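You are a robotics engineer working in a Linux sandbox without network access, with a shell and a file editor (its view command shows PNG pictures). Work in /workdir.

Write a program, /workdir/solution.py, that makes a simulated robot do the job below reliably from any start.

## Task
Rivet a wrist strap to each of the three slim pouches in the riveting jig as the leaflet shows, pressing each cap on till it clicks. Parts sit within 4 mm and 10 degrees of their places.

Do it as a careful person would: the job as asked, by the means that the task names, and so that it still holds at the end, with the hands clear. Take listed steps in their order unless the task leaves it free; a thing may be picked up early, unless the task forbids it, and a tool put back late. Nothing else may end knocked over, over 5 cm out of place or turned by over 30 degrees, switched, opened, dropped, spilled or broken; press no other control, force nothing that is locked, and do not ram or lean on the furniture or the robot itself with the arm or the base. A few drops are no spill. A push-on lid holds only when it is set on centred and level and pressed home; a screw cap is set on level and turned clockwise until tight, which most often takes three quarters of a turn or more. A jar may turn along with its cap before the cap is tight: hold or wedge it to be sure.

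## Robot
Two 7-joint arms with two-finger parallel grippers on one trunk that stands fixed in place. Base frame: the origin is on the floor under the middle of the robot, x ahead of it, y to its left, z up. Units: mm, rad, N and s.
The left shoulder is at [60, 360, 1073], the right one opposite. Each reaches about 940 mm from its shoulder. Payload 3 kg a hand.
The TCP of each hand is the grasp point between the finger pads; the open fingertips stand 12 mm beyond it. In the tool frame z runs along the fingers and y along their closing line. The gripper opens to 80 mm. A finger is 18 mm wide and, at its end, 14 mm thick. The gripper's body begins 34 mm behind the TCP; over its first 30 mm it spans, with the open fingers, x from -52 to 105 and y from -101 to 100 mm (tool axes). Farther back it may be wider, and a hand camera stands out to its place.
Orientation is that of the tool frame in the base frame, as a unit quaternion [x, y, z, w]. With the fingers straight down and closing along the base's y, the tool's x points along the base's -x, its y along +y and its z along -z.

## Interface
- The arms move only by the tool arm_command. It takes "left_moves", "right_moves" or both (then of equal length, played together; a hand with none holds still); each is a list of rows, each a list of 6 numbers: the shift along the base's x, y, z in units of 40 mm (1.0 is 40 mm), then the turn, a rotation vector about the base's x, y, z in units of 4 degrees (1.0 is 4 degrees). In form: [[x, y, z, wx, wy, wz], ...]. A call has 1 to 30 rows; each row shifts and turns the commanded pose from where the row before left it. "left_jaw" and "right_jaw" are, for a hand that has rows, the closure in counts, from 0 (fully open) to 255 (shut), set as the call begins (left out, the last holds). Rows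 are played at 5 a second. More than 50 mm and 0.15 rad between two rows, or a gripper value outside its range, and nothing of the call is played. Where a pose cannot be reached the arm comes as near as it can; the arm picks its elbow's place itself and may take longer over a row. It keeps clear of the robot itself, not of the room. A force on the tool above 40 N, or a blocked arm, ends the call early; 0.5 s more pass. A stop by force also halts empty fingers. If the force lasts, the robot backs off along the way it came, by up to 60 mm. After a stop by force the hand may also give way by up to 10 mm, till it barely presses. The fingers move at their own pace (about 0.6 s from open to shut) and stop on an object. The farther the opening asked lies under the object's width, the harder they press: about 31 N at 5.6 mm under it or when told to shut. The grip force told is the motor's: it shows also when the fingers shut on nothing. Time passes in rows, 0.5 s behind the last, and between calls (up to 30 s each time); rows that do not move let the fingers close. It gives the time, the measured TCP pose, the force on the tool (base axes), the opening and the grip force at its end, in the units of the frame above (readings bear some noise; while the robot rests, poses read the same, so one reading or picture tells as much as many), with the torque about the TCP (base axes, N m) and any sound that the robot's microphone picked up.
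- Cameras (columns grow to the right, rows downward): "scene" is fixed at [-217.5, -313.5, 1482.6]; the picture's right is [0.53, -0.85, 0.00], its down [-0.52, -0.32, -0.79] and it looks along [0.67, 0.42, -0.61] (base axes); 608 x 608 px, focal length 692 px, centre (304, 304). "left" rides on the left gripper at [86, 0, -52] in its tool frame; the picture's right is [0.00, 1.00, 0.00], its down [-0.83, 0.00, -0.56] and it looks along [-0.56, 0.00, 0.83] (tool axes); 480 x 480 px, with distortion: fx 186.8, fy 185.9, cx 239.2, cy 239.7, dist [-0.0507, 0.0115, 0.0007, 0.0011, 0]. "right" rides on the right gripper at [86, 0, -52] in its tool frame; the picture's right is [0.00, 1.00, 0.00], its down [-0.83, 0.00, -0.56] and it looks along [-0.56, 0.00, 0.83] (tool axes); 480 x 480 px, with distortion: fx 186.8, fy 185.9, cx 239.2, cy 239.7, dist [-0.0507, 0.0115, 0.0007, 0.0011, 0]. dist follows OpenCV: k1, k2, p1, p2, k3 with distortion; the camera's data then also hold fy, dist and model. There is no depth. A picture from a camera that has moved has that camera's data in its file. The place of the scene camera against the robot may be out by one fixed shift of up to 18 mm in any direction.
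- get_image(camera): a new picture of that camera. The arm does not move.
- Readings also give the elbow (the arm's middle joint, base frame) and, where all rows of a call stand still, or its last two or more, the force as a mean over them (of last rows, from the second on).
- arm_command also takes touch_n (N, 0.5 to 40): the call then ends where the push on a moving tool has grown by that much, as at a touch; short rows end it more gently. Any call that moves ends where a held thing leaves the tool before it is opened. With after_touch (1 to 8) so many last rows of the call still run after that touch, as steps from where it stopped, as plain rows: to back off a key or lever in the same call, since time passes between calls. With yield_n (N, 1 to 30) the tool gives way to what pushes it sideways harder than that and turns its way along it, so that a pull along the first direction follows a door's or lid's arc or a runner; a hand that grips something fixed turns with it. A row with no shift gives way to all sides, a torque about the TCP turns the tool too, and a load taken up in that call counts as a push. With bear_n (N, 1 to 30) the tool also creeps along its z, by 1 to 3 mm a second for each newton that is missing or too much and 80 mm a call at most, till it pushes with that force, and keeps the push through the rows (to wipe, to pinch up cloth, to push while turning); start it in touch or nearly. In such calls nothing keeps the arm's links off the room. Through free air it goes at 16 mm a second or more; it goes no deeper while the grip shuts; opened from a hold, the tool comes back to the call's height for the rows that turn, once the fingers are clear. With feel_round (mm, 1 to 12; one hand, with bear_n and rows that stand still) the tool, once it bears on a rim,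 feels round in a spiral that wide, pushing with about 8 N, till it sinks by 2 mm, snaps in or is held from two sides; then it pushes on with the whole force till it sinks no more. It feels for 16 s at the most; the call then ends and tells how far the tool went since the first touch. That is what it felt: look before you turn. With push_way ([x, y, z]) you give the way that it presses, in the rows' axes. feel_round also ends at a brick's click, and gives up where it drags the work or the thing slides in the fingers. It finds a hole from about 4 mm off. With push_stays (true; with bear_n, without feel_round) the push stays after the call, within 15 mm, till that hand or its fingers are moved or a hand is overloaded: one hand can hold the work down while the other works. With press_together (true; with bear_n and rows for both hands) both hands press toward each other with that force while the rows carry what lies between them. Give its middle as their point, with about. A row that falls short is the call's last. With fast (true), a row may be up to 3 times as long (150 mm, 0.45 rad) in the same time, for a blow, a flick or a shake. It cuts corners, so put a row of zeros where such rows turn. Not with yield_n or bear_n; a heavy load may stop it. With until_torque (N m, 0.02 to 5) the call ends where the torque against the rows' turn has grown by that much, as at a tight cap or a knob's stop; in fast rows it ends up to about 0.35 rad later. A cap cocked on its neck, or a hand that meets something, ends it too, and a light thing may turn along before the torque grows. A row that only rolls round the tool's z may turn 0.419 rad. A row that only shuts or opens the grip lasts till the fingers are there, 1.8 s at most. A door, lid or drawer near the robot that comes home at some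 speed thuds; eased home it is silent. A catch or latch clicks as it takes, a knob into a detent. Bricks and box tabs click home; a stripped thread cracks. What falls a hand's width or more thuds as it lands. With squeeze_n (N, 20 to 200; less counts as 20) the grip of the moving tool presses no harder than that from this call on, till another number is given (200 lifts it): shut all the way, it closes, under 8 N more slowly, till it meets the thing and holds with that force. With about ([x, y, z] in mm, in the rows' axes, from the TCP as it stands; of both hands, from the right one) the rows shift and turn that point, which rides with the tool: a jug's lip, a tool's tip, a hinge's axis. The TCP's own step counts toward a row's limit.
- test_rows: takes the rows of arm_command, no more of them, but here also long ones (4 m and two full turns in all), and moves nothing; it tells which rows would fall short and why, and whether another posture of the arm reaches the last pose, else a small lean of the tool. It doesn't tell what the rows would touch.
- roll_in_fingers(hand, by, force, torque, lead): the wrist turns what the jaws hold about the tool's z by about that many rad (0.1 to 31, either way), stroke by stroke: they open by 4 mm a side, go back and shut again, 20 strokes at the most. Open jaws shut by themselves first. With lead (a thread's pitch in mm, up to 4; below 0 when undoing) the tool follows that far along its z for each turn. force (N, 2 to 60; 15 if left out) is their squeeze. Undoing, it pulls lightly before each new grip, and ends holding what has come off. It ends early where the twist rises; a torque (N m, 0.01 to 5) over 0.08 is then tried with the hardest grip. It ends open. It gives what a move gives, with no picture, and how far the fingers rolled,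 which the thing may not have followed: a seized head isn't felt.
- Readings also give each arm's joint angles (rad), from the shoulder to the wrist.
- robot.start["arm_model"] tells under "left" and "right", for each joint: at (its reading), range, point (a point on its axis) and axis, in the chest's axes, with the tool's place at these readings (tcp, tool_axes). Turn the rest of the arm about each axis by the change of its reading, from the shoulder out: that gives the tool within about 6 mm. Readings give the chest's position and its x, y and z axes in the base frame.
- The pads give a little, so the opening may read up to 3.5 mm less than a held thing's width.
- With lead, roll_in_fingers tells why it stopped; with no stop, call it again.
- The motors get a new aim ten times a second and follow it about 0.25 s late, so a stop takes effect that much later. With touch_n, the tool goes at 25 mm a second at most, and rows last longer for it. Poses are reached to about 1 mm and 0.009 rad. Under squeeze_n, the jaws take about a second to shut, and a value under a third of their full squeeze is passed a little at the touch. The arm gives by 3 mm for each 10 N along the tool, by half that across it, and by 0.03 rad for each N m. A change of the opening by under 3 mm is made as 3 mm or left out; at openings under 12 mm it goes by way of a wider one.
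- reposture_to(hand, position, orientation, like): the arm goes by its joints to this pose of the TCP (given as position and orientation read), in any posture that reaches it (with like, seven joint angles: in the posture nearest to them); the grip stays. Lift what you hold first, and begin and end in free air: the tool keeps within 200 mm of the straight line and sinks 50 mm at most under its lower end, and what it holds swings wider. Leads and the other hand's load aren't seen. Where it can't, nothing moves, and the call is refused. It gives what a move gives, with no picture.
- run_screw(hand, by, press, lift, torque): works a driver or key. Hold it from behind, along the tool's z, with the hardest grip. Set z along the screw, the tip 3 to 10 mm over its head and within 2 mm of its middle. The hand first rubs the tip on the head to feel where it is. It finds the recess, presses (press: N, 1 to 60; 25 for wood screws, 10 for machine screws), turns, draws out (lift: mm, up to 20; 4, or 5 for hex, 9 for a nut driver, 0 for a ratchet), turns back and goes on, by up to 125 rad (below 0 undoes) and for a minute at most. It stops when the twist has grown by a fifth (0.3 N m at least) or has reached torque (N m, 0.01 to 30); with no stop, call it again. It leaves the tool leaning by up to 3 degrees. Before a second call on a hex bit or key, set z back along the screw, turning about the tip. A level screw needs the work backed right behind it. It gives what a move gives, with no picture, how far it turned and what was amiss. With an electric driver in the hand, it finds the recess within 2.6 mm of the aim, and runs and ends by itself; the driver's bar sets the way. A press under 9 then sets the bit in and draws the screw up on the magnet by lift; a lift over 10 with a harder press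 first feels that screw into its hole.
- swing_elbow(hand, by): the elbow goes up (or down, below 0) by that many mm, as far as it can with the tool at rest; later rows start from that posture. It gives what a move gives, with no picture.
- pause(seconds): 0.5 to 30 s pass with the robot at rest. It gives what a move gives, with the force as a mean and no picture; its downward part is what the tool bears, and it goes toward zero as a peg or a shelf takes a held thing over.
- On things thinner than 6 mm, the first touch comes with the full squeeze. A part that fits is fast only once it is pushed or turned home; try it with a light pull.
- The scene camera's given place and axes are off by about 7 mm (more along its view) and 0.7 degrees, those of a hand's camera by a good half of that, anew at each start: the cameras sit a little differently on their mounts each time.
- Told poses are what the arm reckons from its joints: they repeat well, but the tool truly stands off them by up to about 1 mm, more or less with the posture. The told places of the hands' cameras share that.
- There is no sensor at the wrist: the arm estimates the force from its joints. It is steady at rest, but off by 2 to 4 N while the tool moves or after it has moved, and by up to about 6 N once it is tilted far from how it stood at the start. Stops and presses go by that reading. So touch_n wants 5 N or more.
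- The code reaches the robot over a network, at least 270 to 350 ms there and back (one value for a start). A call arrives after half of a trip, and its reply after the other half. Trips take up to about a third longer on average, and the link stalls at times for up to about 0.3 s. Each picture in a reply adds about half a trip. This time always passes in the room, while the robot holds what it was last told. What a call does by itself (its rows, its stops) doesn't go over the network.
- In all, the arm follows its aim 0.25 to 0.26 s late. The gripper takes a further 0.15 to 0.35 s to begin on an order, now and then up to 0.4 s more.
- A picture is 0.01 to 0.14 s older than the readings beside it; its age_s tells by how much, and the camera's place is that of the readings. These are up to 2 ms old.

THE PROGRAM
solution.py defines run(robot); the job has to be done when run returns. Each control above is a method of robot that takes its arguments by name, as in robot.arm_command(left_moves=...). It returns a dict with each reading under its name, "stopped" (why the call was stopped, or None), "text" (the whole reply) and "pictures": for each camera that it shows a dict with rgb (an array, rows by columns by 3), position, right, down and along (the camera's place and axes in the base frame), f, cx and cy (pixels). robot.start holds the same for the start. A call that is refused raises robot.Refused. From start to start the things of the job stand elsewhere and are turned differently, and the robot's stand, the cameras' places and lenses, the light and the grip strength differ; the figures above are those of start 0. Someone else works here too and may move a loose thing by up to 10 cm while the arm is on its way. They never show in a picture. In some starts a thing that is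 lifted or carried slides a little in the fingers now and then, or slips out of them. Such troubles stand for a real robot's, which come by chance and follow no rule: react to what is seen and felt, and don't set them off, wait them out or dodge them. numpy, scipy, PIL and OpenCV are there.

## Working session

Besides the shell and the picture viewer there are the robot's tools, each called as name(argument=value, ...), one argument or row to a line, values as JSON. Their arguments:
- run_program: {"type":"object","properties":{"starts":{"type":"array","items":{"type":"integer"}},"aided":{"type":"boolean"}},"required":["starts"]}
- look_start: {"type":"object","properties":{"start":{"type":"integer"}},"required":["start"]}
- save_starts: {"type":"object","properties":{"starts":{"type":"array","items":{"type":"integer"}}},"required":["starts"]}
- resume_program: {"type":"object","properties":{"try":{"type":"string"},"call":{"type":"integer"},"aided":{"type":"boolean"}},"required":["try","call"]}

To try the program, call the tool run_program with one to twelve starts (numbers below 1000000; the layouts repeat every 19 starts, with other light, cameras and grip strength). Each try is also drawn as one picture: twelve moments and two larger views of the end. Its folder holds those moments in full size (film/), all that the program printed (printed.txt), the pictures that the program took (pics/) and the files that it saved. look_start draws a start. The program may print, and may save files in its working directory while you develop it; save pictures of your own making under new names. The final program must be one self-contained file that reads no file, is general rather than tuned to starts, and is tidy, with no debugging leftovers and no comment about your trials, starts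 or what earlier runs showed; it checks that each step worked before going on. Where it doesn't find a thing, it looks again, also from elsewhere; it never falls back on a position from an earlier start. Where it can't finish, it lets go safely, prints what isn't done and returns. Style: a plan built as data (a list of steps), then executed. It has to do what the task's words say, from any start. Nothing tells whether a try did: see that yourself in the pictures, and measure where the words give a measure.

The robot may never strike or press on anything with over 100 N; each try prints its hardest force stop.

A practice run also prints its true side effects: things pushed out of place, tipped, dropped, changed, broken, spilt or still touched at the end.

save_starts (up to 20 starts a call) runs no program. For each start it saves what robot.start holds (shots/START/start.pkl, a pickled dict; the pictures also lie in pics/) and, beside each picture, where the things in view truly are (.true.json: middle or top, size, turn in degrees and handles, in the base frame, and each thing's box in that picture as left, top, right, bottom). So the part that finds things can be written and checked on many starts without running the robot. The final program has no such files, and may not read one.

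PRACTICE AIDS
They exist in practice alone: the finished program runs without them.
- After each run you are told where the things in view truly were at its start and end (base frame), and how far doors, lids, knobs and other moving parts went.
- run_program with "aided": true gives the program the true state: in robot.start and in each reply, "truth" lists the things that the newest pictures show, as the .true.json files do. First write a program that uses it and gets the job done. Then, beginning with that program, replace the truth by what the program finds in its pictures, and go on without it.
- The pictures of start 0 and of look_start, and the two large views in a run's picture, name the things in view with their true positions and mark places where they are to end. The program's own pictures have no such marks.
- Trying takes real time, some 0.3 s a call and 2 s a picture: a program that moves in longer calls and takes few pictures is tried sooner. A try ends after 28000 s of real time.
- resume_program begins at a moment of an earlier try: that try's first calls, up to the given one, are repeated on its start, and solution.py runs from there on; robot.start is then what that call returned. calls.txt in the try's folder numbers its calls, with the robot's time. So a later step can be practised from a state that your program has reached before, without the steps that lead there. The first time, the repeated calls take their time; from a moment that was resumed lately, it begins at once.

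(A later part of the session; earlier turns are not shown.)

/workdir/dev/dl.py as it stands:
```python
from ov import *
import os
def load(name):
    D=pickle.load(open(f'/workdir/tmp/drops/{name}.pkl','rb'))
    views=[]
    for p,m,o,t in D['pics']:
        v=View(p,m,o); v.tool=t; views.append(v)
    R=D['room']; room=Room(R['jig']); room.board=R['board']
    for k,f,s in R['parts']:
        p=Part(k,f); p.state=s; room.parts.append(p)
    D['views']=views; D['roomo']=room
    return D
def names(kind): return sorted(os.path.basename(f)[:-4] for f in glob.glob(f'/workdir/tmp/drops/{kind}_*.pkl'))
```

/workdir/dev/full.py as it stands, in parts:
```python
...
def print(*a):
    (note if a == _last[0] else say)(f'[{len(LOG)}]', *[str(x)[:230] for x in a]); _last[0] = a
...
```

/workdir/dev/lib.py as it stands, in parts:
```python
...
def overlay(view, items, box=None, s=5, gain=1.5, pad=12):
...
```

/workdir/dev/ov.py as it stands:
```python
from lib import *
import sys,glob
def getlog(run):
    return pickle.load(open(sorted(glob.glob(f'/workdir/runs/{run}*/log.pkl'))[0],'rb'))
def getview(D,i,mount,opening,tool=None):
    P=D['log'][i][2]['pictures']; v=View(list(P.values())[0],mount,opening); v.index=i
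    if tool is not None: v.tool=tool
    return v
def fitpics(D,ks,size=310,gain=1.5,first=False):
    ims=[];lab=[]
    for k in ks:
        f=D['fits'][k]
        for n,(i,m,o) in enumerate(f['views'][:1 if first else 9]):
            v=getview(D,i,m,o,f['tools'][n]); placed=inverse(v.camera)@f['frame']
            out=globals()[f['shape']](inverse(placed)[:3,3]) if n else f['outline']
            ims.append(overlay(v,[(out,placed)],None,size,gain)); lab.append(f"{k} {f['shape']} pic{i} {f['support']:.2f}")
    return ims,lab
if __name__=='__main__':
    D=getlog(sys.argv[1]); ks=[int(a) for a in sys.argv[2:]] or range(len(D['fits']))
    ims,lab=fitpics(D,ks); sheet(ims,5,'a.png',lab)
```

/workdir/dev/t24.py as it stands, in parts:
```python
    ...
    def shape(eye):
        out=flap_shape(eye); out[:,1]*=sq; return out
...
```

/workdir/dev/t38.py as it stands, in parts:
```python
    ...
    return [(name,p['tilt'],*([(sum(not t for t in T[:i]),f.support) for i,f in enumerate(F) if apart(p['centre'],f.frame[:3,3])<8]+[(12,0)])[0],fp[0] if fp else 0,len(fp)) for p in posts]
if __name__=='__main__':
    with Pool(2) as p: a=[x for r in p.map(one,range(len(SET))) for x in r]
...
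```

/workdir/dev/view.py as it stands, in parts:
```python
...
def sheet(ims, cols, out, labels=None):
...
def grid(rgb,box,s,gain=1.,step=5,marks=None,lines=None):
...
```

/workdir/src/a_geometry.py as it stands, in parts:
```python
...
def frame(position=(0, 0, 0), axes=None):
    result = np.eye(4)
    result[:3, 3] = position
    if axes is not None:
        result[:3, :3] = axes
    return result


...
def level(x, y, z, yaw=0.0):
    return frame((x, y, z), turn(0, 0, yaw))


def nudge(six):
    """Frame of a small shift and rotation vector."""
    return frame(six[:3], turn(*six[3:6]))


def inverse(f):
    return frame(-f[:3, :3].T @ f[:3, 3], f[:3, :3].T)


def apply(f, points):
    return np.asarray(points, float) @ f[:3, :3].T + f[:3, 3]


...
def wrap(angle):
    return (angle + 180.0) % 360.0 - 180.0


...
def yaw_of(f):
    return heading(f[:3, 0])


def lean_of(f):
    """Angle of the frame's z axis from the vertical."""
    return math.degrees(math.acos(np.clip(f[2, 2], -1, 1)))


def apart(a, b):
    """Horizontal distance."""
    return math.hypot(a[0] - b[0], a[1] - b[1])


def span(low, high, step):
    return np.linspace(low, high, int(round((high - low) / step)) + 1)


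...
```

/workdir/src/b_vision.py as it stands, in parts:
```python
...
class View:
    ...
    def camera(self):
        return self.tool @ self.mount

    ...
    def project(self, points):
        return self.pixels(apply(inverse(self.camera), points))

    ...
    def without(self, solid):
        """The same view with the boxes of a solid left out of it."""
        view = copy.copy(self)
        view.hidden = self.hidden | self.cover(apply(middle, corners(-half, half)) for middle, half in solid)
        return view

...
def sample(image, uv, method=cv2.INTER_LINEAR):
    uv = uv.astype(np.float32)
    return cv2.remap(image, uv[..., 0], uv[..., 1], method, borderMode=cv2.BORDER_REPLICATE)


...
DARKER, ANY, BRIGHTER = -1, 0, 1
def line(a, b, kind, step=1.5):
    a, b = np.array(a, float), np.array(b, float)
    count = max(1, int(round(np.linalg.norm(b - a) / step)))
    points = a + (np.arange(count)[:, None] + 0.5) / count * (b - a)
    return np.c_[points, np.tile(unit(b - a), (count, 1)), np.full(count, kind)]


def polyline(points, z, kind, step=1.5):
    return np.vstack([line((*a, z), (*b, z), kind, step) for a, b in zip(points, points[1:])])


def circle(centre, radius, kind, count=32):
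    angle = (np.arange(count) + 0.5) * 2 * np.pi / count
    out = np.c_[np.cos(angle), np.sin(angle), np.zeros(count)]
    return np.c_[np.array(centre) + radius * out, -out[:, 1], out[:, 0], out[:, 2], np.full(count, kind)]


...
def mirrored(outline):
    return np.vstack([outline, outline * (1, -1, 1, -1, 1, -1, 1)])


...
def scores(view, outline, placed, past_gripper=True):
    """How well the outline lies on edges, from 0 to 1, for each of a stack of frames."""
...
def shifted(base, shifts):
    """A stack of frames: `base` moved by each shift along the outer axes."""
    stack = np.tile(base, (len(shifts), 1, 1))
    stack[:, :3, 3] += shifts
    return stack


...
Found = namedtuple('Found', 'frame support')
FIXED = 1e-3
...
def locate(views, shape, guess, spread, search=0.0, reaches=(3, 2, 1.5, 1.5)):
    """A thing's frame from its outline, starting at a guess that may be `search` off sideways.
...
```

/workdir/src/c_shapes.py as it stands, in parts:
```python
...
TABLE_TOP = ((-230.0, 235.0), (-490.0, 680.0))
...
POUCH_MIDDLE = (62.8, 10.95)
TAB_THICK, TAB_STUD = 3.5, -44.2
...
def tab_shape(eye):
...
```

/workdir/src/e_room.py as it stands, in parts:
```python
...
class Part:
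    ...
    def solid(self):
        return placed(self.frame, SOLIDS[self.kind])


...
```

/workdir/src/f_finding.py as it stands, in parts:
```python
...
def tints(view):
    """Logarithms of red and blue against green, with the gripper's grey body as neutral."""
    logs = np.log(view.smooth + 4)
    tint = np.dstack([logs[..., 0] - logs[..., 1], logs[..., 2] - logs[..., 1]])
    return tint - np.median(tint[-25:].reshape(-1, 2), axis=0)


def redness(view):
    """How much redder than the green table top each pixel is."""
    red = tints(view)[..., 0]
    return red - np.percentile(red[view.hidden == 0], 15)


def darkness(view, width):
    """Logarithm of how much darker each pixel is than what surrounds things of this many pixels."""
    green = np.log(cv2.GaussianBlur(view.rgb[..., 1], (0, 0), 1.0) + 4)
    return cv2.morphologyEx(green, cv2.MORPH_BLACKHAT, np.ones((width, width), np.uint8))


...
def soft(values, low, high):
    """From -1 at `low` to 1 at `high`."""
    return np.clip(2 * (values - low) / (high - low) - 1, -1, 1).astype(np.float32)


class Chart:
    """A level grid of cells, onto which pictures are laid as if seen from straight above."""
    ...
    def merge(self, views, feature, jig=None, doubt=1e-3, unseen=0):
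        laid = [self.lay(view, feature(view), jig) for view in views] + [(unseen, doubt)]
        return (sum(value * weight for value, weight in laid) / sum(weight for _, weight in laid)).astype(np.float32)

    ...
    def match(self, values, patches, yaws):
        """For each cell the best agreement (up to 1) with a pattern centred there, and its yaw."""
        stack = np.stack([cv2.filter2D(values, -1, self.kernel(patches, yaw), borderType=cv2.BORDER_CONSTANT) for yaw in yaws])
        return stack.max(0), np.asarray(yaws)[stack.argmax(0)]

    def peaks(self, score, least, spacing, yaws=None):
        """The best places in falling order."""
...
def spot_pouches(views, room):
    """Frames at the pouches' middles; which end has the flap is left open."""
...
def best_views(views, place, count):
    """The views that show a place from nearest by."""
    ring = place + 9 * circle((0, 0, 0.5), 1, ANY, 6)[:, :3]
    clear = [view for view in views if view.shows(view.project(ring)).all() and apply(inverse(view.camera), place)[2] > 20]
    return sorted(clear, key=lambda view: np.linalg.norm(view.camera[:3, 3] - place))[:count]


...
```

View /workdir/tmp/a.png

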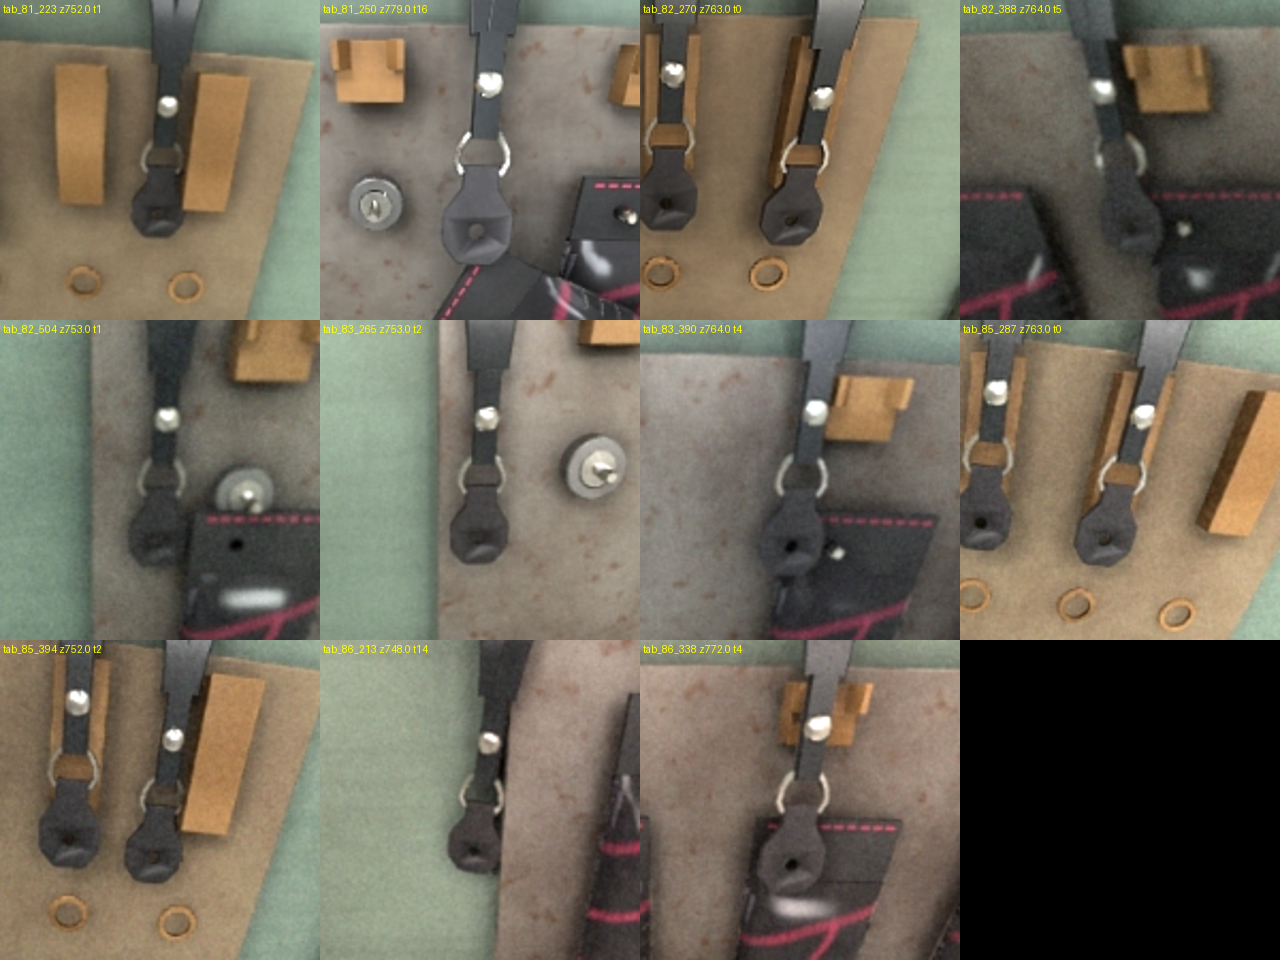

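```bash
cd /workdir/dev; cat > t60.py <<'E'
from dl import *
import time, view as V
def lightness(view):
    logs = np.log(view.smooth[..., 1] + 4)
    return np.clip(logs - np.median(logs[view.hidden == 0]), -1, 1).astype(np.float32)
STUD = [((-2.6, -2.6), (2.6, 2.6), 1), ((-13, -2.6), (-6, 2.6), -1), ((6, -2.6), (13, 2.6), -1), ((39, -3), (46, 3), -1)]
def tabs_near(view, views, base, reach, count):
    chart = Chart(base, (-reach, reach), (-reach, reach), 0, 1.5)
    score, yaws = chart.match(chart.merge([view], lightness), STUD, span(0, 350, 10))
    eye, outline = view.camera[:3, 3], tab_shape(np.array([0, 0, 100.0]))
    for found in chart.peaks(score, 0.25, 14, yaws)[:count]:
        ray = found.frame[:3, 3] - eye
        shifts = span(-16, 30, 2)[:, None] * ray / ray[2]
        stack = np.concatenate([shifted(found.frame @ level(0, 0, 0, yaw) @ level(-TAB_STUD, 0, -5.3), shifts) for yaw in np.r_[span(-14, 14, 2), span(166, 194, 2)]])
        vs = best_views(views, found.frame[:3, 3], 3) or [view]
        total = np.mean([scores(v, outline, inverse(v.camera) @ stack) for v in vs], 0)
        yield Found(stack[total.argmax()], total.max()), found.support, vs
ims=[];lab=[]
for n in names('tab'):
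    D=load(n); room=D['roomo']; t=sorted(D['truth'],key=lambda t:apart(t['centre'],D['at']))[0]; c=np.array(t['centre'],float)
    views=D['views'][:4]; t0=time.time(); res=[]
    known=[piece for p in room.parts if p.state!='held' and p.kind!='pouch' for piece in p.solid[:2]]
    for v in views:
        res+=list(tabs_near(v.without(known),views,level(*v.camera[:2,3],room.table+20),160,3))
    res.sort(key=lambda r:-r[0].support)
    print(n,round(time.time()-t0,1),' '.join(f"[{apart(apply(f.frame,(-22,0,0)),c):.0f} z{f.frame[2,3]-c[2]:.0f} {f.support:.2f} {s:.2f}]" for f,s,_ in res[:7]))
    f,s,vs=res[0]
    g=locate(vs,tab_shape,f.frame,(1.5,1.5,2,8,8,3),0,(4,3,2,1.5,1.5))
    print('     ',(apply(g.frame,(-22,0,2.5))-c).round(1),round(wrap(yaw_of(g.frame)-t['yaw']+180)),round(lean_of(g.frame)),t['tilt'],round(g.support,2))
    v=vs[0]; pl=inverse(v.camera)@g.frame
    ims.append(overlay(v,[(tab_shape(inverse(pl)[:3,3]),pl)],None,310,1.4)); lab.append(n)
sheet(ims,4,'a.png',lab)
E
python t60.py
```

```text
tab_81_223 1.3 [0 z-3 0.64 0.67] [1 z-3 0.63 0.62] [1 z-3 0.63 0.52] [2 z-3 0.60 0.52] [222 z-1 0.35 0.44] [78 z-13 0.27 0.31] [146 z-13 0.22 0.43]
      [ 0.4 -0.5  0.3] 0 1 1 0.73
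tab_81_250 1.3 [166 z-26 0.31 0.46] [2 z-6 0.31 0.59] [23 z-34 0.30 0.58] [70 z-10 0.30 0.40] [1 z-8 0.27 0.54] [127 z-34 0.24 0.52] [96 z-30 0.23 0.51]
      [ 69.5 148.7 -22.6] -14 11 16 0.31
tab_82_270 1.1 [1 z-2 0.60 0.65] [0 z-2 0.58 0.50] [1 z-4 0.53 0.70] [3 z-2 0.36 0.50] [141 z16 0.30 0.60] [159 z-10 0.29 0.47] [161 z-20 0.28 0.52]
      [-0.   0.2  0.4] -1 0 0 0.84
tab_82_388 1.2 [72 z-13 0.32 0.51] [128 z-21 0.31 0.50] [125 z-21 0.27 0.48] [50 z5 0.27 0.48] [10 z-3 0.26 0.64] [89 z3 0.26 0.49] [45 z-7 0.25 0.68]
      [ 71.4  14.  -12. ] -14 8 5 0.33
tab_82_504 1.1 [1 z-2 0.50 0.54] [1 z-2 0.50 0.70] [1 z-0 0.50 0.59] [1 z-2 0.50 0.71] [135 z6 0.49 0.65] [131 z10 0.42 0.52] [212 z8 0.37 0.65]
      [ 0.9 -0.3 -0.6] 0 2 1 0.63
tab_83_265 1.2 [0 z-4 0.71 0.66] [1 z-4 0.66 0.64] [1 z-2 0.61 0.56] [1 z-2 0.61 0.61] [138 z-6 0.33 0.56] [137 z-6 0.32 0.50] [152 z2 0.26 0.47]
      [ 0.4 -0.2  0.6] 0 2 2 0.76
tab_83_390 1.1 [172 z-19 0.31 0.43] [8 z-3 0.28 0.56] [4 z-3 0.28 0.61] [4 z-5 0.27 0.50] [4 z-3 0.26 0.61] [130 z-25 0.24 0.52] [130 z-25 0.23 0.42]
      [-130.4  113.4  -15.9] 43 6 4 0.23
tab_85_287 1.1 [1 z-4 0.70 0.59] [1 z-4 0.69 0.63] [0 z-4 0.67 0.64] [1 z-2 0.59 0.60] [24 z-0 0.37 0.29] [212 z-22 0.34 0.44] [132 z6 0.23 0.53]
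      [ 0.2 -0.3  0.1] 0 0 0 0.94
tab_85_394 1.1 [35 z9 0.64 0.63] [35 z9 0.64 0.61] [35 z9 0.63 0.58] [0 z-3 0.62 0.56] [1 z-3 0.60 0.62] [35 z9 0.59 0.70] [1 z-3 0.59 0.62]
      [-11.  -33.1  11.5] -1 0 2 0.83
tab_86_213 1.1 [0 z-5 0.54 0.58] [3 z-7 0.44 0.54] [43 z-1 0.41 0.55] [160 z9 0.31 0.42] [157 z11 0.29 0.50] [243 z15 0.28 0.49] [54 z3 0.24 0.54]
      [-0.1 -0.4  0.3] 0 12 14 0.71
tab_86_338 1.1 [163 z-29 0.43 0.50] [159 z-27 0.41 0.41] [7 z-5 0.35 0.59] [7 z-7 0.33 0.63] [6 z-3 0.33 0.55] [130 z-33 0.29 0.42] [129 z-33 0.28 0.48]
      [  46.4 -153.2  -22.7] -7 17 4 0.65
```

View /workdir/tmp/a.png

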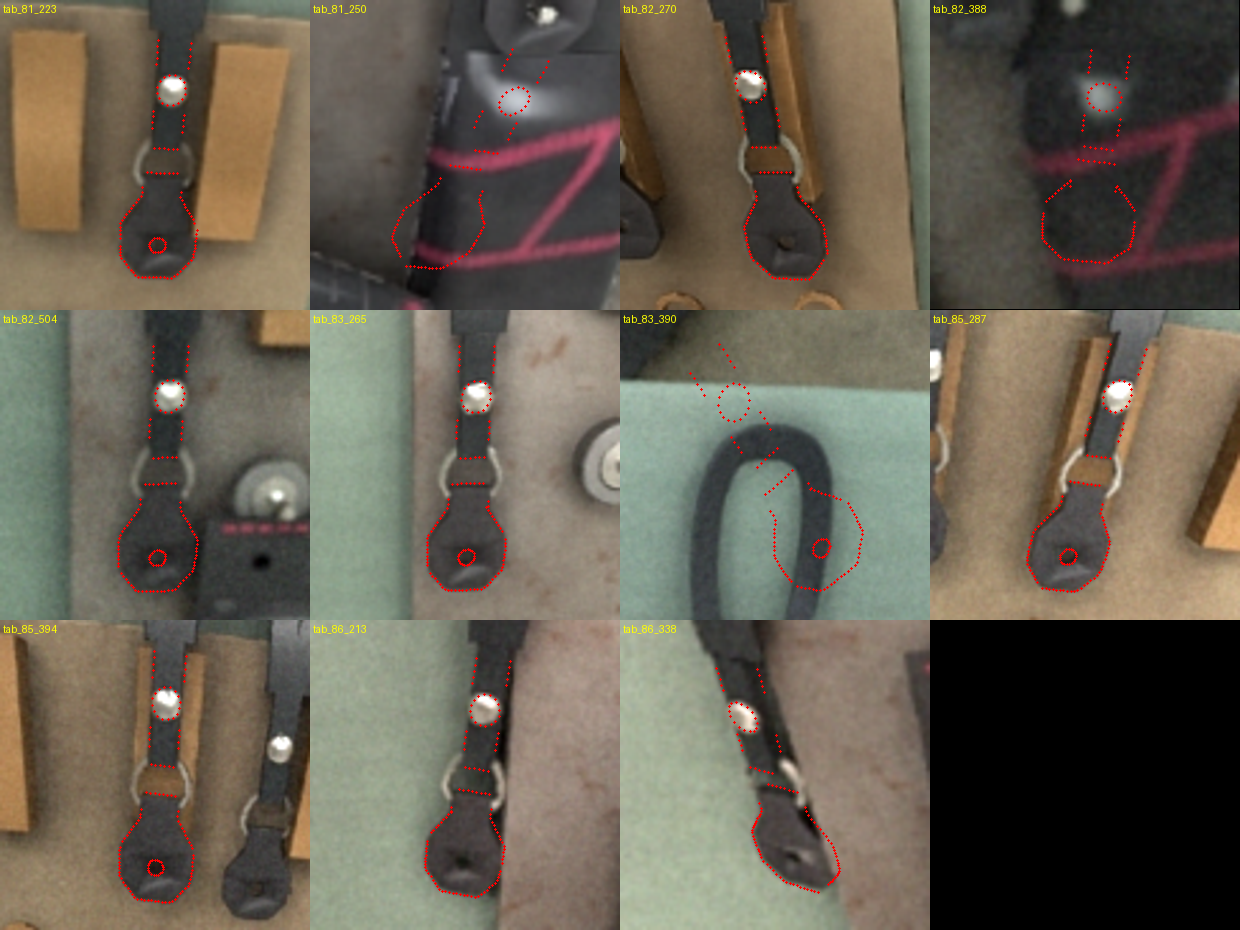

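```bash
cd /workdir/dev; cat > t61.py <<'E'
from dl import *
from PIL import Image, ImageDraw
exec(open('t60.py').read().split("ims=[]")[0])
ims=[];lab=[]
for n in ['tab_81_223','tab_82_270','tab_83_265','tab_85_287']:
    D=load(n); room=D['roomo']; views=D['views'][:4]; res=[]
    known=[piece for p in room.parts if p.state!='held' and p.kind!='pouch' for piece in p.solid[:2]]
    for v in views: res+=list(tabs_near(v.without(known),views,level(*v.camera[:2,3],room.table+20),160,3))
    f,s,vs=max(res,key=lambda r:r[0].support)
    g=locate(vs,tab_shape,f.frame,(1.5,1.5,2,8,8,3),0,(4,3,2,1.5,1.5))
    xs=np.arange(-100,16,0.1); ys=np.arange(18,-18,-0.1)
    P=np.stack([*np.meshgrid(xs,ys),np.full((len(ys),len(xs)),3.0)],-1)
    im=Image.fromarray(np.clip(1.4*sample(vs[0].rgb,vs[0].project(apply(g.frame,P)),cv2.INTER_CUBIC),0,255).astype(np.uint8)); d=ImageDraw.Draw(im)
    for x in range(-100,16,10): d.line([((x+100)*10,0),((x+100)*10,8)],fill=(255,255,0)); d.text(((x+100)*10+2,9),str(x),fill=(255,255,0))
    for a in range(0,360,10):
        for r in (7.0,9.3):
            x,y=-24.5+r*np.cos(np.radians(a)),r*np.sin(np.radians(a)); d.ellipse([(x+100)*10-1,(18-y)*10-1,(x+100)*10+1,(18-y)*10+1],fill=(255,0,0))
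    ims.append(im)
sheet(ims[:3],1,'a.png')
E
python t61.py
```

```text
(no output)
```

View /workdir/tmp/a.png

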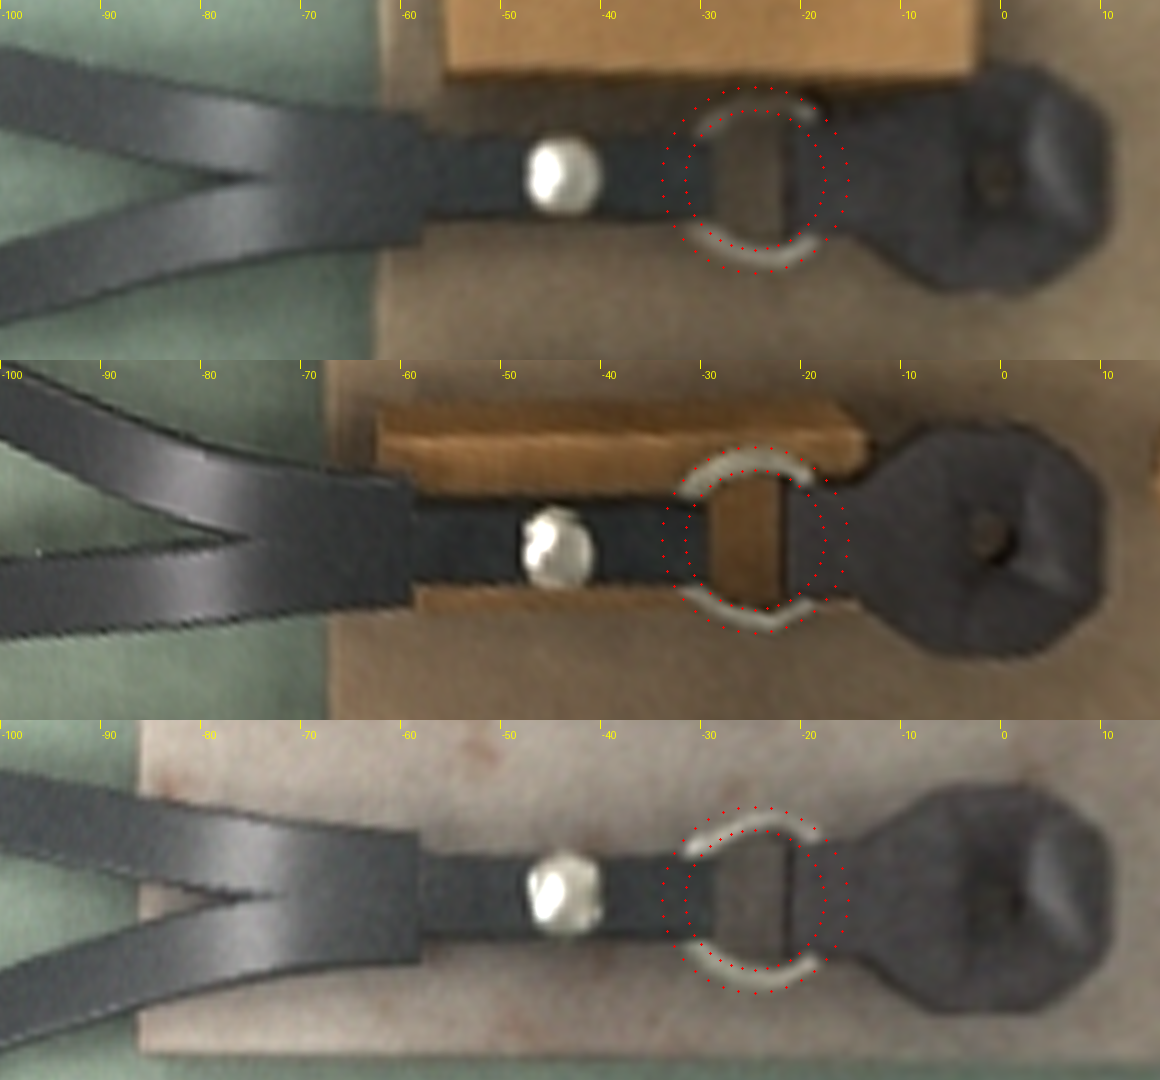

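```bash
cd /workdir/dev; cat > t62.py <<'E'
from dl import *
import time, view as V
exec(open('t60.py').read().split("def tabs_near")[0])
def loose_tab_shape(eye):
    outer, inner = (circle((-24.7, 0, 2.2), radius, BRIGHTER, 40)[6:15] for radius in (9.2, 7.0))
    strap = polyline([(-58.5, 6.3), (-67, 6.6)], 3.0, DARKER, 1.5)
    return np.vstack([tab_shape(eye), mirrored(np.vstack([outer, inner * (1, 1, 1, -1, -1, -1, 1), strap]))])
def tabs_near(view, views, base, reach, count):
    chart = Chart(base, (-reach, reach), (-reach, reach), 0, 1.5)
    score, yaws = chart.match(chart.merge([view], lightness), STUD, span(0, 350, 10))
    eye, outline = view.camera[:3, 3], loose_tab_shape(np.array([0, 0, 100.0]))
    outline = outline[outline[:,0]<-12]
    for found in chart.peaks(score, 0.25, 14, yaws)[:count]:
        ray = found.frame[:3, 3] - eye
        shifts = span(-16, 30, 2)[:, None] * ray / ray[2]
        stack = np.concatenate([shifted(found.frame @ level(0, 0, 0, yaw) @ nudge((0,0,0,0,pitch,0)) @ level(-TAB_STUD, 0, -5.3), shifts) for yaw in np.r_[span(-15, 15, 3), span(165, 195, 3)] for pitch in (0,)])
        vs = best_views(views, found.frame[:3, 3], 3) or [view]
        total = np.mean([scores(v, outline, inverse(v.camera) @ stack) for v in vs], 0)
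        g=locate(vs,loose_tab_shape,stack[total.argmax()],(1.5,1.5,3,8,8,3),0,(4,3,2,1.5,1.5))
        yield g, total.max(), found.support, vs
if __name__=='__main__':
  ims=[];lab=[]
  for n in names('tab'):
    D=load(n); room=D['roomo']; t=sorted(D['truth'],key=lambda t:apart(t['centre'],D['at']))[0]; c=np.array(t['centre'],float)
    views=D['views'][:4]; t0=time.time(); res=[]
    known=[piece for p in room.parts if p.state!='held' and p.kind!='pouch' for piece in p.solid[:2]]
    for v in views:
        res+=list(tabs_near(v.without(known),views,level(*v.camera[:2,3],room.table+20),160,3))
    res.sort(key=lambda r:-r[0].support-r[1])
    print(n,round(time.time()-t0,1),' '.join(f"[{np.linalg.norm(apply(f.frame,(-22,0,2.5))-c):.0f} {f.support:.2f} {a:.2f} {s:.2f}]" for f,a,s,_ in res[:7]))
    g,a,s,vs=[r for r in res if apart(r[0].frame[:3,3],c)<34][0]
    print('     ',(apply(g.frame,(-22,0,2.5))-c).round(1),round(wrap(yaw_of(g.frame)-t['yaw']+180)),round(lean_of(g.frame)),t['tilt'],round(g.support,2))
E
python t62.py
```

```text
tab_81_223 1.1 [1 0.65 0.46 0.52] [1 0.65 0.43 0.52] [1 0.65 0.42 0.62] [1 0.65 0.41 0.67] [70 0.22 0.25 0.31] [77 0.22 0.21 0.31] [39 0.11 0.21 0.35]
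      [ 0.5 -0.5  0.4] 0 2 1 0.65
tab_81_250 1.2 [2 0.37 0.43 0.59] [4 0.32 0.39 0.58] [6 0.29 0.32 0.54] [53 0.23 0.27 0.51] [89 0.22 0.18 0.43] [66 0.22 0.18 0.40] [169 0.19 0.21 0.46]
      [ 0.5 -0.5  1.4] 2 1 16 0.37
tab_82_270 1.1 [1 0.74 0.54 0.65] [1 0.73 0.53 0.50] [1 0.74 0.47 0.70] [1 0.74 0.38 0.50] [154 0.25 0.17 0.60] [157 0.25 0.14 0.52] [108 0.19 0.17 0.41]
      [0.1 0.1 0.6] -1 0 0 0.74
tab_82_388 1.3 [2 0.35 0.31 0.68] [2 0.35 0.29 0.58] [6 0.30 0.27 0.56] [14 0.24 0.27 0.64] [51 0.24 0.26 0.48] [22 0.24 0.23 0.51] [134 0.18 0.22 0.50]
      [ 1.3 -1.1  0.1] -4 3 5 0.35
tab_82_504 1.2 [135 0.73 0.42 0.52] [135 0.72 0.42 0.65] [1 0.58 0.56 0.70] [1 0.57 0.55 0.59] [1 0.58 0.53 0.71] [1 0.58 0.51 0.54] [216 0.29 0.40 0.65]
      [ 1.1 -0.4 -0.3] 0 1 1 0.58
tab_83_265 1.2 [1 0.71 0.57 0.61] [1 0.71 0.52 0.66] [1 0.71 0.52 0.64] [1 0.71 0.51 0.56] [159 0.21 0.29 0.52] [127 0.22 0.22 0.50] [133 0.29 0.13 0.36]
      [ 0.5 -0.2  0.7] 0 2 2 0.71
tab_83_390 1.2 [1 0.50 0.32 0.56] [1 0.50 0.31 0.50] [2 0.47 0.24 0.61] [1 0.33 0.29 0.61] [172 0.15 0.25 0.43] [74 0.22 0.18 0.57] [29 0.18 0.19 0.49]
      [ 0.9 -0.5  0.7] 0 4 4 0.5
tab_85_287 1.2 [0 0.80 0.57 0.63] [0 0.80 0.56 0.59] [0 0.80 0.51 0.64] [0 0.80 0.48 0.60] [209 0.32 0.21 0.44] [145 0.19 0.20 0.41] [133 0.17 0.22 0.53]
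      [ 0.3 -0.3  0.2] 0 0 0 0.8
tab_85_394 1.2 [37 0.71 0.58 0.58] [37 0.71 0.56 0.63] [37 0.70 0.53 0.61] [37 0.70 0.48 0.70] [0 0.60 0.31 0.62] [44 0.25 0.35 0.56] [44 0.24 0.34 0.56]
      [ 0.1 -0.2  0.4] 0 2 2 0.6
tab_86_213 1.2 [1 0.62 0.46 0.55] [1 0.63 0.44 0.54] [1 0.62 0.42 0.58] [164 0.33 0.22 0.42] [181 0.21 0.21 0.50] [68 0.20 0.20 0.54] [81 0.18 0.17 0.72]
      [-0.1 -0.5  0.7] 0 14 14 0.62
tab_86_338 1.2 [1 0.38 0.36 0.63] [155 0.33 0.37 0.41] [155 0.29 0.36 0.50] [17 0.24 0.31 0.57] [6 0.24 0.25 0.55] [61 0.22 0.26 0.57] [133 0.28 0.16 0.53]
      [ 0.5 -0.5  1.3] -4 3 4 0.38
```

```bash
cd /workdir/dev; cat > dv2.py <<'E'
from dl import *
import view as V
ims=[];lab=[]
for n in names('cap'):
    D=load(n); t=sorted(D['truth'],key=lambda t:apart(t['centre'],D['at']))[0]; c=np.array(t['centre'],float)
    vs=best_views(D['views'],c,4)
    for v in vs:
        uv=v.project(c); r=28
        ims.append(V.grid(v.rgb,(int(uv[0]-r),int(uv[1]-r),int(uv[0]+r),int(uv[1]+r)),220/(2*r),1.4,0)); lab.append(f"{n} z{c[2]} t{t['tilt']} {np.linalg.norm(v.camera[:3,3]-c):.0f}")
sheet(ims,4,'a.png',lab)
ims=[];lab=[]
for n in names('pouch'):
    D=load(n); t=sorted(D['truth'],key=lambda t:apart(t['centre'],D['at']))[0]; c=np.array(t['centre'],float)
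    vs=best_views(D['views'][:4],c,1)
    for v in vs:
        uv=v.project(c); r=110
        ims.append(V.grid(v.rgb,(int(uv[0]-r),int(uv[1]-r),int(uv[0]+r),int(uv[1]+r)),300/(2*r),1.5,0)); lab.append(f"{n} z{c[2]} t{t['tilt']} y{t['yaw']}")
sheet(ims,4,'b.png',lab)
E
python dv2.py
```

```text
(no output)
```

View /workdir/tmp/a.png

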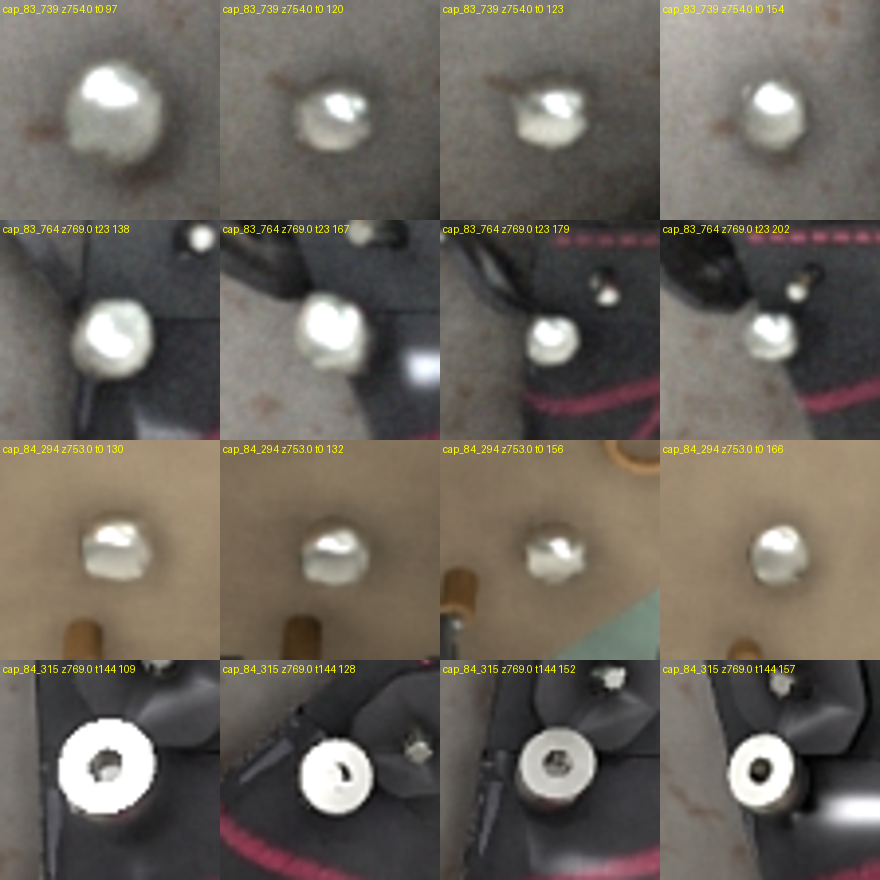

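View /workdir/tmp/b.png

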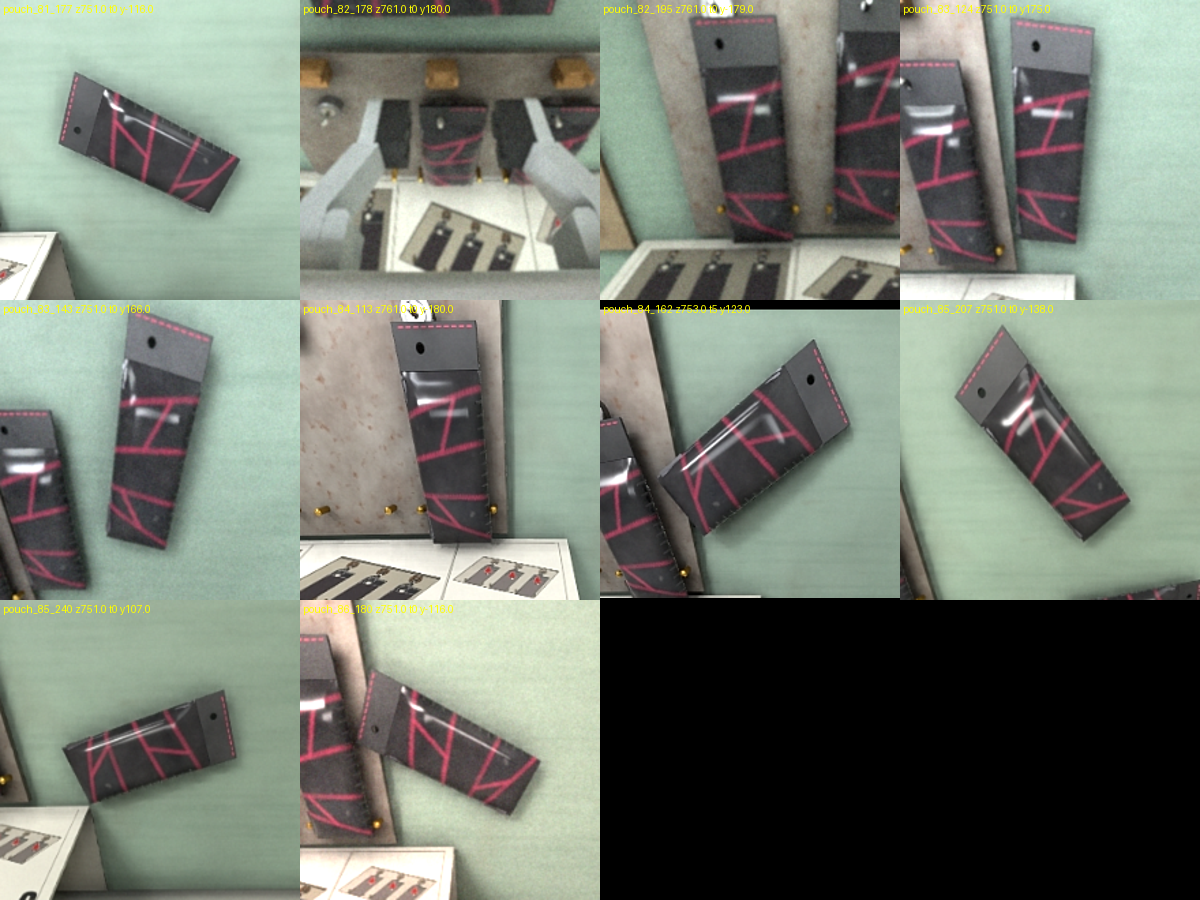

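```bash
cd /workdir/dev; cat > t63.py <<'E'
from dl import *
import time, view as V
def best_shift(views, shape, guess, shifts):
    stack = shifted(guess, shifts)
    total = np.mean([scores(view, shape(apply(inverse(guess), view.camera[:3, 3])), inverse(view.camera) @ stack) for view in views], 0)
    return Found(stack[total.argmax()], float(total.max()))
def settle_pouch2(views, guess):
    steps, rises = span(-12, 12, 1.5), span(-10, 32, 3) if len(views) > 1 else [0]
    ends = [best_shift(views, pouch_shape, guess @ level(0, 0, 0, yaw) @ level(-POUCH_MIDDLE[0], -POUCH_MIDDLE[1], 0), grid(steps, steps, rises)).frame for yaw in (0, 180)]
    free = 1 if len(views) > 1 else FIXED
    fits = [locate(views, pouch_shape, end, (3, 3, 3 * free, 3 * free, 4 * free, 4), 0, (5, 4, 3, 2, 1.5, 1.5)).frame for end in ends]
    r=[locate(views, flap_shape, end, (0.5, 0.5, FIXED, FIXED, FIXED, 0.5), 0, (1.5,)) for end in fits]
    return max(r, key=lambda found: found.support), min(f.support for f in r)
ims=[];lab=[]
for n in names('pouch'):
    D=load(n); room=D['roomo']; t=sorted(D['truth'],key=lambda t:apart(t['centre'],D['at']))[0]; c=np.array(t['centre'],float)
    views=D['views'][:4]; t0=time.time()
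    sp=spot_pouches(views,room); print(n,len(D['views']),[(round(apart(f.frame[:3,3],c)),round(f.support,2)) for f in sp],end=' ')
    g=min(sp,key=lambda f:apart(f.frame[:3,3],c))
    vs=best_views(D['views'],c,2)
    f,other=settle_pouch2(vs,g.frame)
    print((apply(f.frame,(*POUCH_MIDDLE,11))-c).round(1),round(wrap(yaw_of(f.frame)-t['yaw']+180)),round(lean_of(f.frame)),t['tilt'],round(f.support,2),round(other,2),round(time.time()-t0,1),[round(np.linalg.norm(v.camera[:3,3]-c)) for v in vs])
E
python t63.py; grep -n "slipped" ../runs/025_*76/notes.txt | head -3; python mkdrops.py 025 026 2>&1 | tail
```

```text
pouch_81_177 6 [(1, 0.88)] [-0.4 -0.2  1.1] 1 1 0 0.94 0.37 0.9 [131, 154]
pouch_81_197 1 [] 247:[174] lay a pouch over the right post: the pouch slipped out of the fingers
76 174 pouch [394.6 740.4 795.8] 6 [([368.0, 714.0, 751.0], 180), ([482.0, 370.0, 761.0], 0)]
78 83 post [ 475.2 -105.1  796. ] 5 [([478.0, -138.0, 747.0], 0), ([442.0, -161.0, 744.0], 109)]
Traceback (most recent call last):
  File "/workdir/dev/mkdrops.py", line 6, in <module>
    D=pickle.load(open(d+'/log.pkl','rb')); L=D['log']
                  ~~~~^^^^^^^^^^^^^^^^^^^
FileNotFoundError: [Errno 2] No such file or directory: '/workdir/runs/026_start76/log.pkl'Traceback (most recent call last):
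  File "/workdir/dev/t63.py", line 19, in <module>
    g=min(sp,key=lambda f:apart(f.frame[:3,3],c))
ValueError: min() iterable argument is empty
```

```bash
cd /workdir/dev; rm ../tmp/drops/pouch_81_197.pkl ../tmp/drops/pouch_82_178.pkl; python t63.py; python - <<'E'
from dl import *
import view as V
D=load('pouch_76_174'); c=np.array([368.,714,751]); ims=[]
for v in best_views(D['views'],c,2):
    uv=v.project(c); r=150
    ims.append(V.grid(v.rgb,(int(uv[0]-r),int(uv[1]-r),int(uv[0]+r),int(uv[1]+r)),450/(2*r),1.5,0))
sheet(ims,2,'a.png')
E
```

```text
pouch_76_174 6 [(2, 0.84)] [0.2 0.  0.7] 0 0 180 0.59 0.56 1.0 [126, 150]
pouch_81_177 6 [(1, 0.88)] [-0.4 -0.2  1.1] 1 1 0 0.94 0.37 0.9 [131, 154]
pouch_82_195 10 [] Traceback (most recent call last):
  File "/workdir/dev/t63.py", line 19, in <module>
    g=min(sp,key=lambda f:apart(f.frame[:3,3],c))
ValueError: min() iterable argument is empty
```

View /workdir/tmp/a.png

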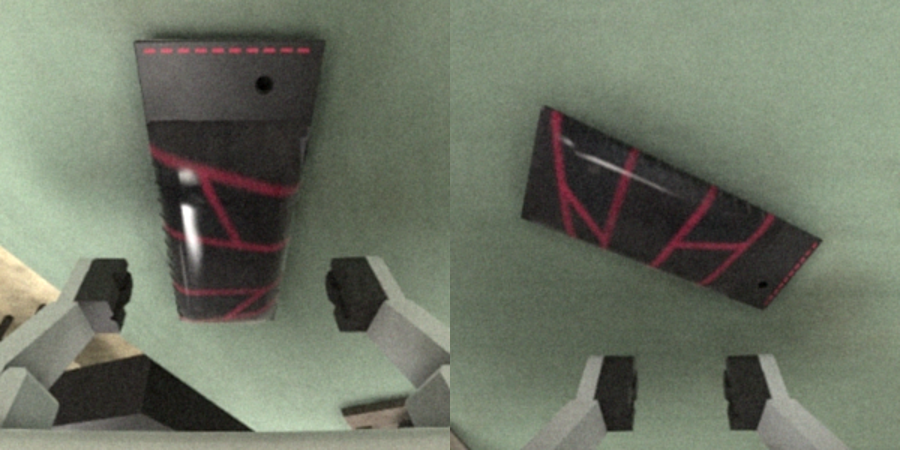

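```bash
cd /workdir/dev; cat > t64.py <<'E'
from dl import *
ims=[];lab=[]
def pinkness(view):
    t=tints(view); return t[...,0]+t[...,1]
for n in ['pouch_82_195','pouch_84_113','pouch_86_180','pouch_84_162']:
    D=load(n); room=D['roomo']; views=D['views'][:4]
    chart = Chart(room.jig, *TABLE_TOP, 18.0, 2.5)
    a = chart.merge(views, lambda v: np.minimum(soft(darkness(v, 121), 0.2, 0.6), soft(redness(v), 0.03, 0.1)), room.jig)
    b = chart.merge(views, lambda v: soft(tints(v)[...,0], 0.3, 0.7), room.jig)
    c = chart.merge(views, lambda v: soft(tints(v)[...,1], -0.1, 0.3), room.jig)
    im=np.concatenate([a,b,c],1)[::-1,::-1]
    ims.append(np.dstack([((im+1)*127).astype(np.uint8)]*3)); lab.append(n)
sheet(ims,1,'a.png',lab)
E
python t64.py
```

```text
(no output)
```

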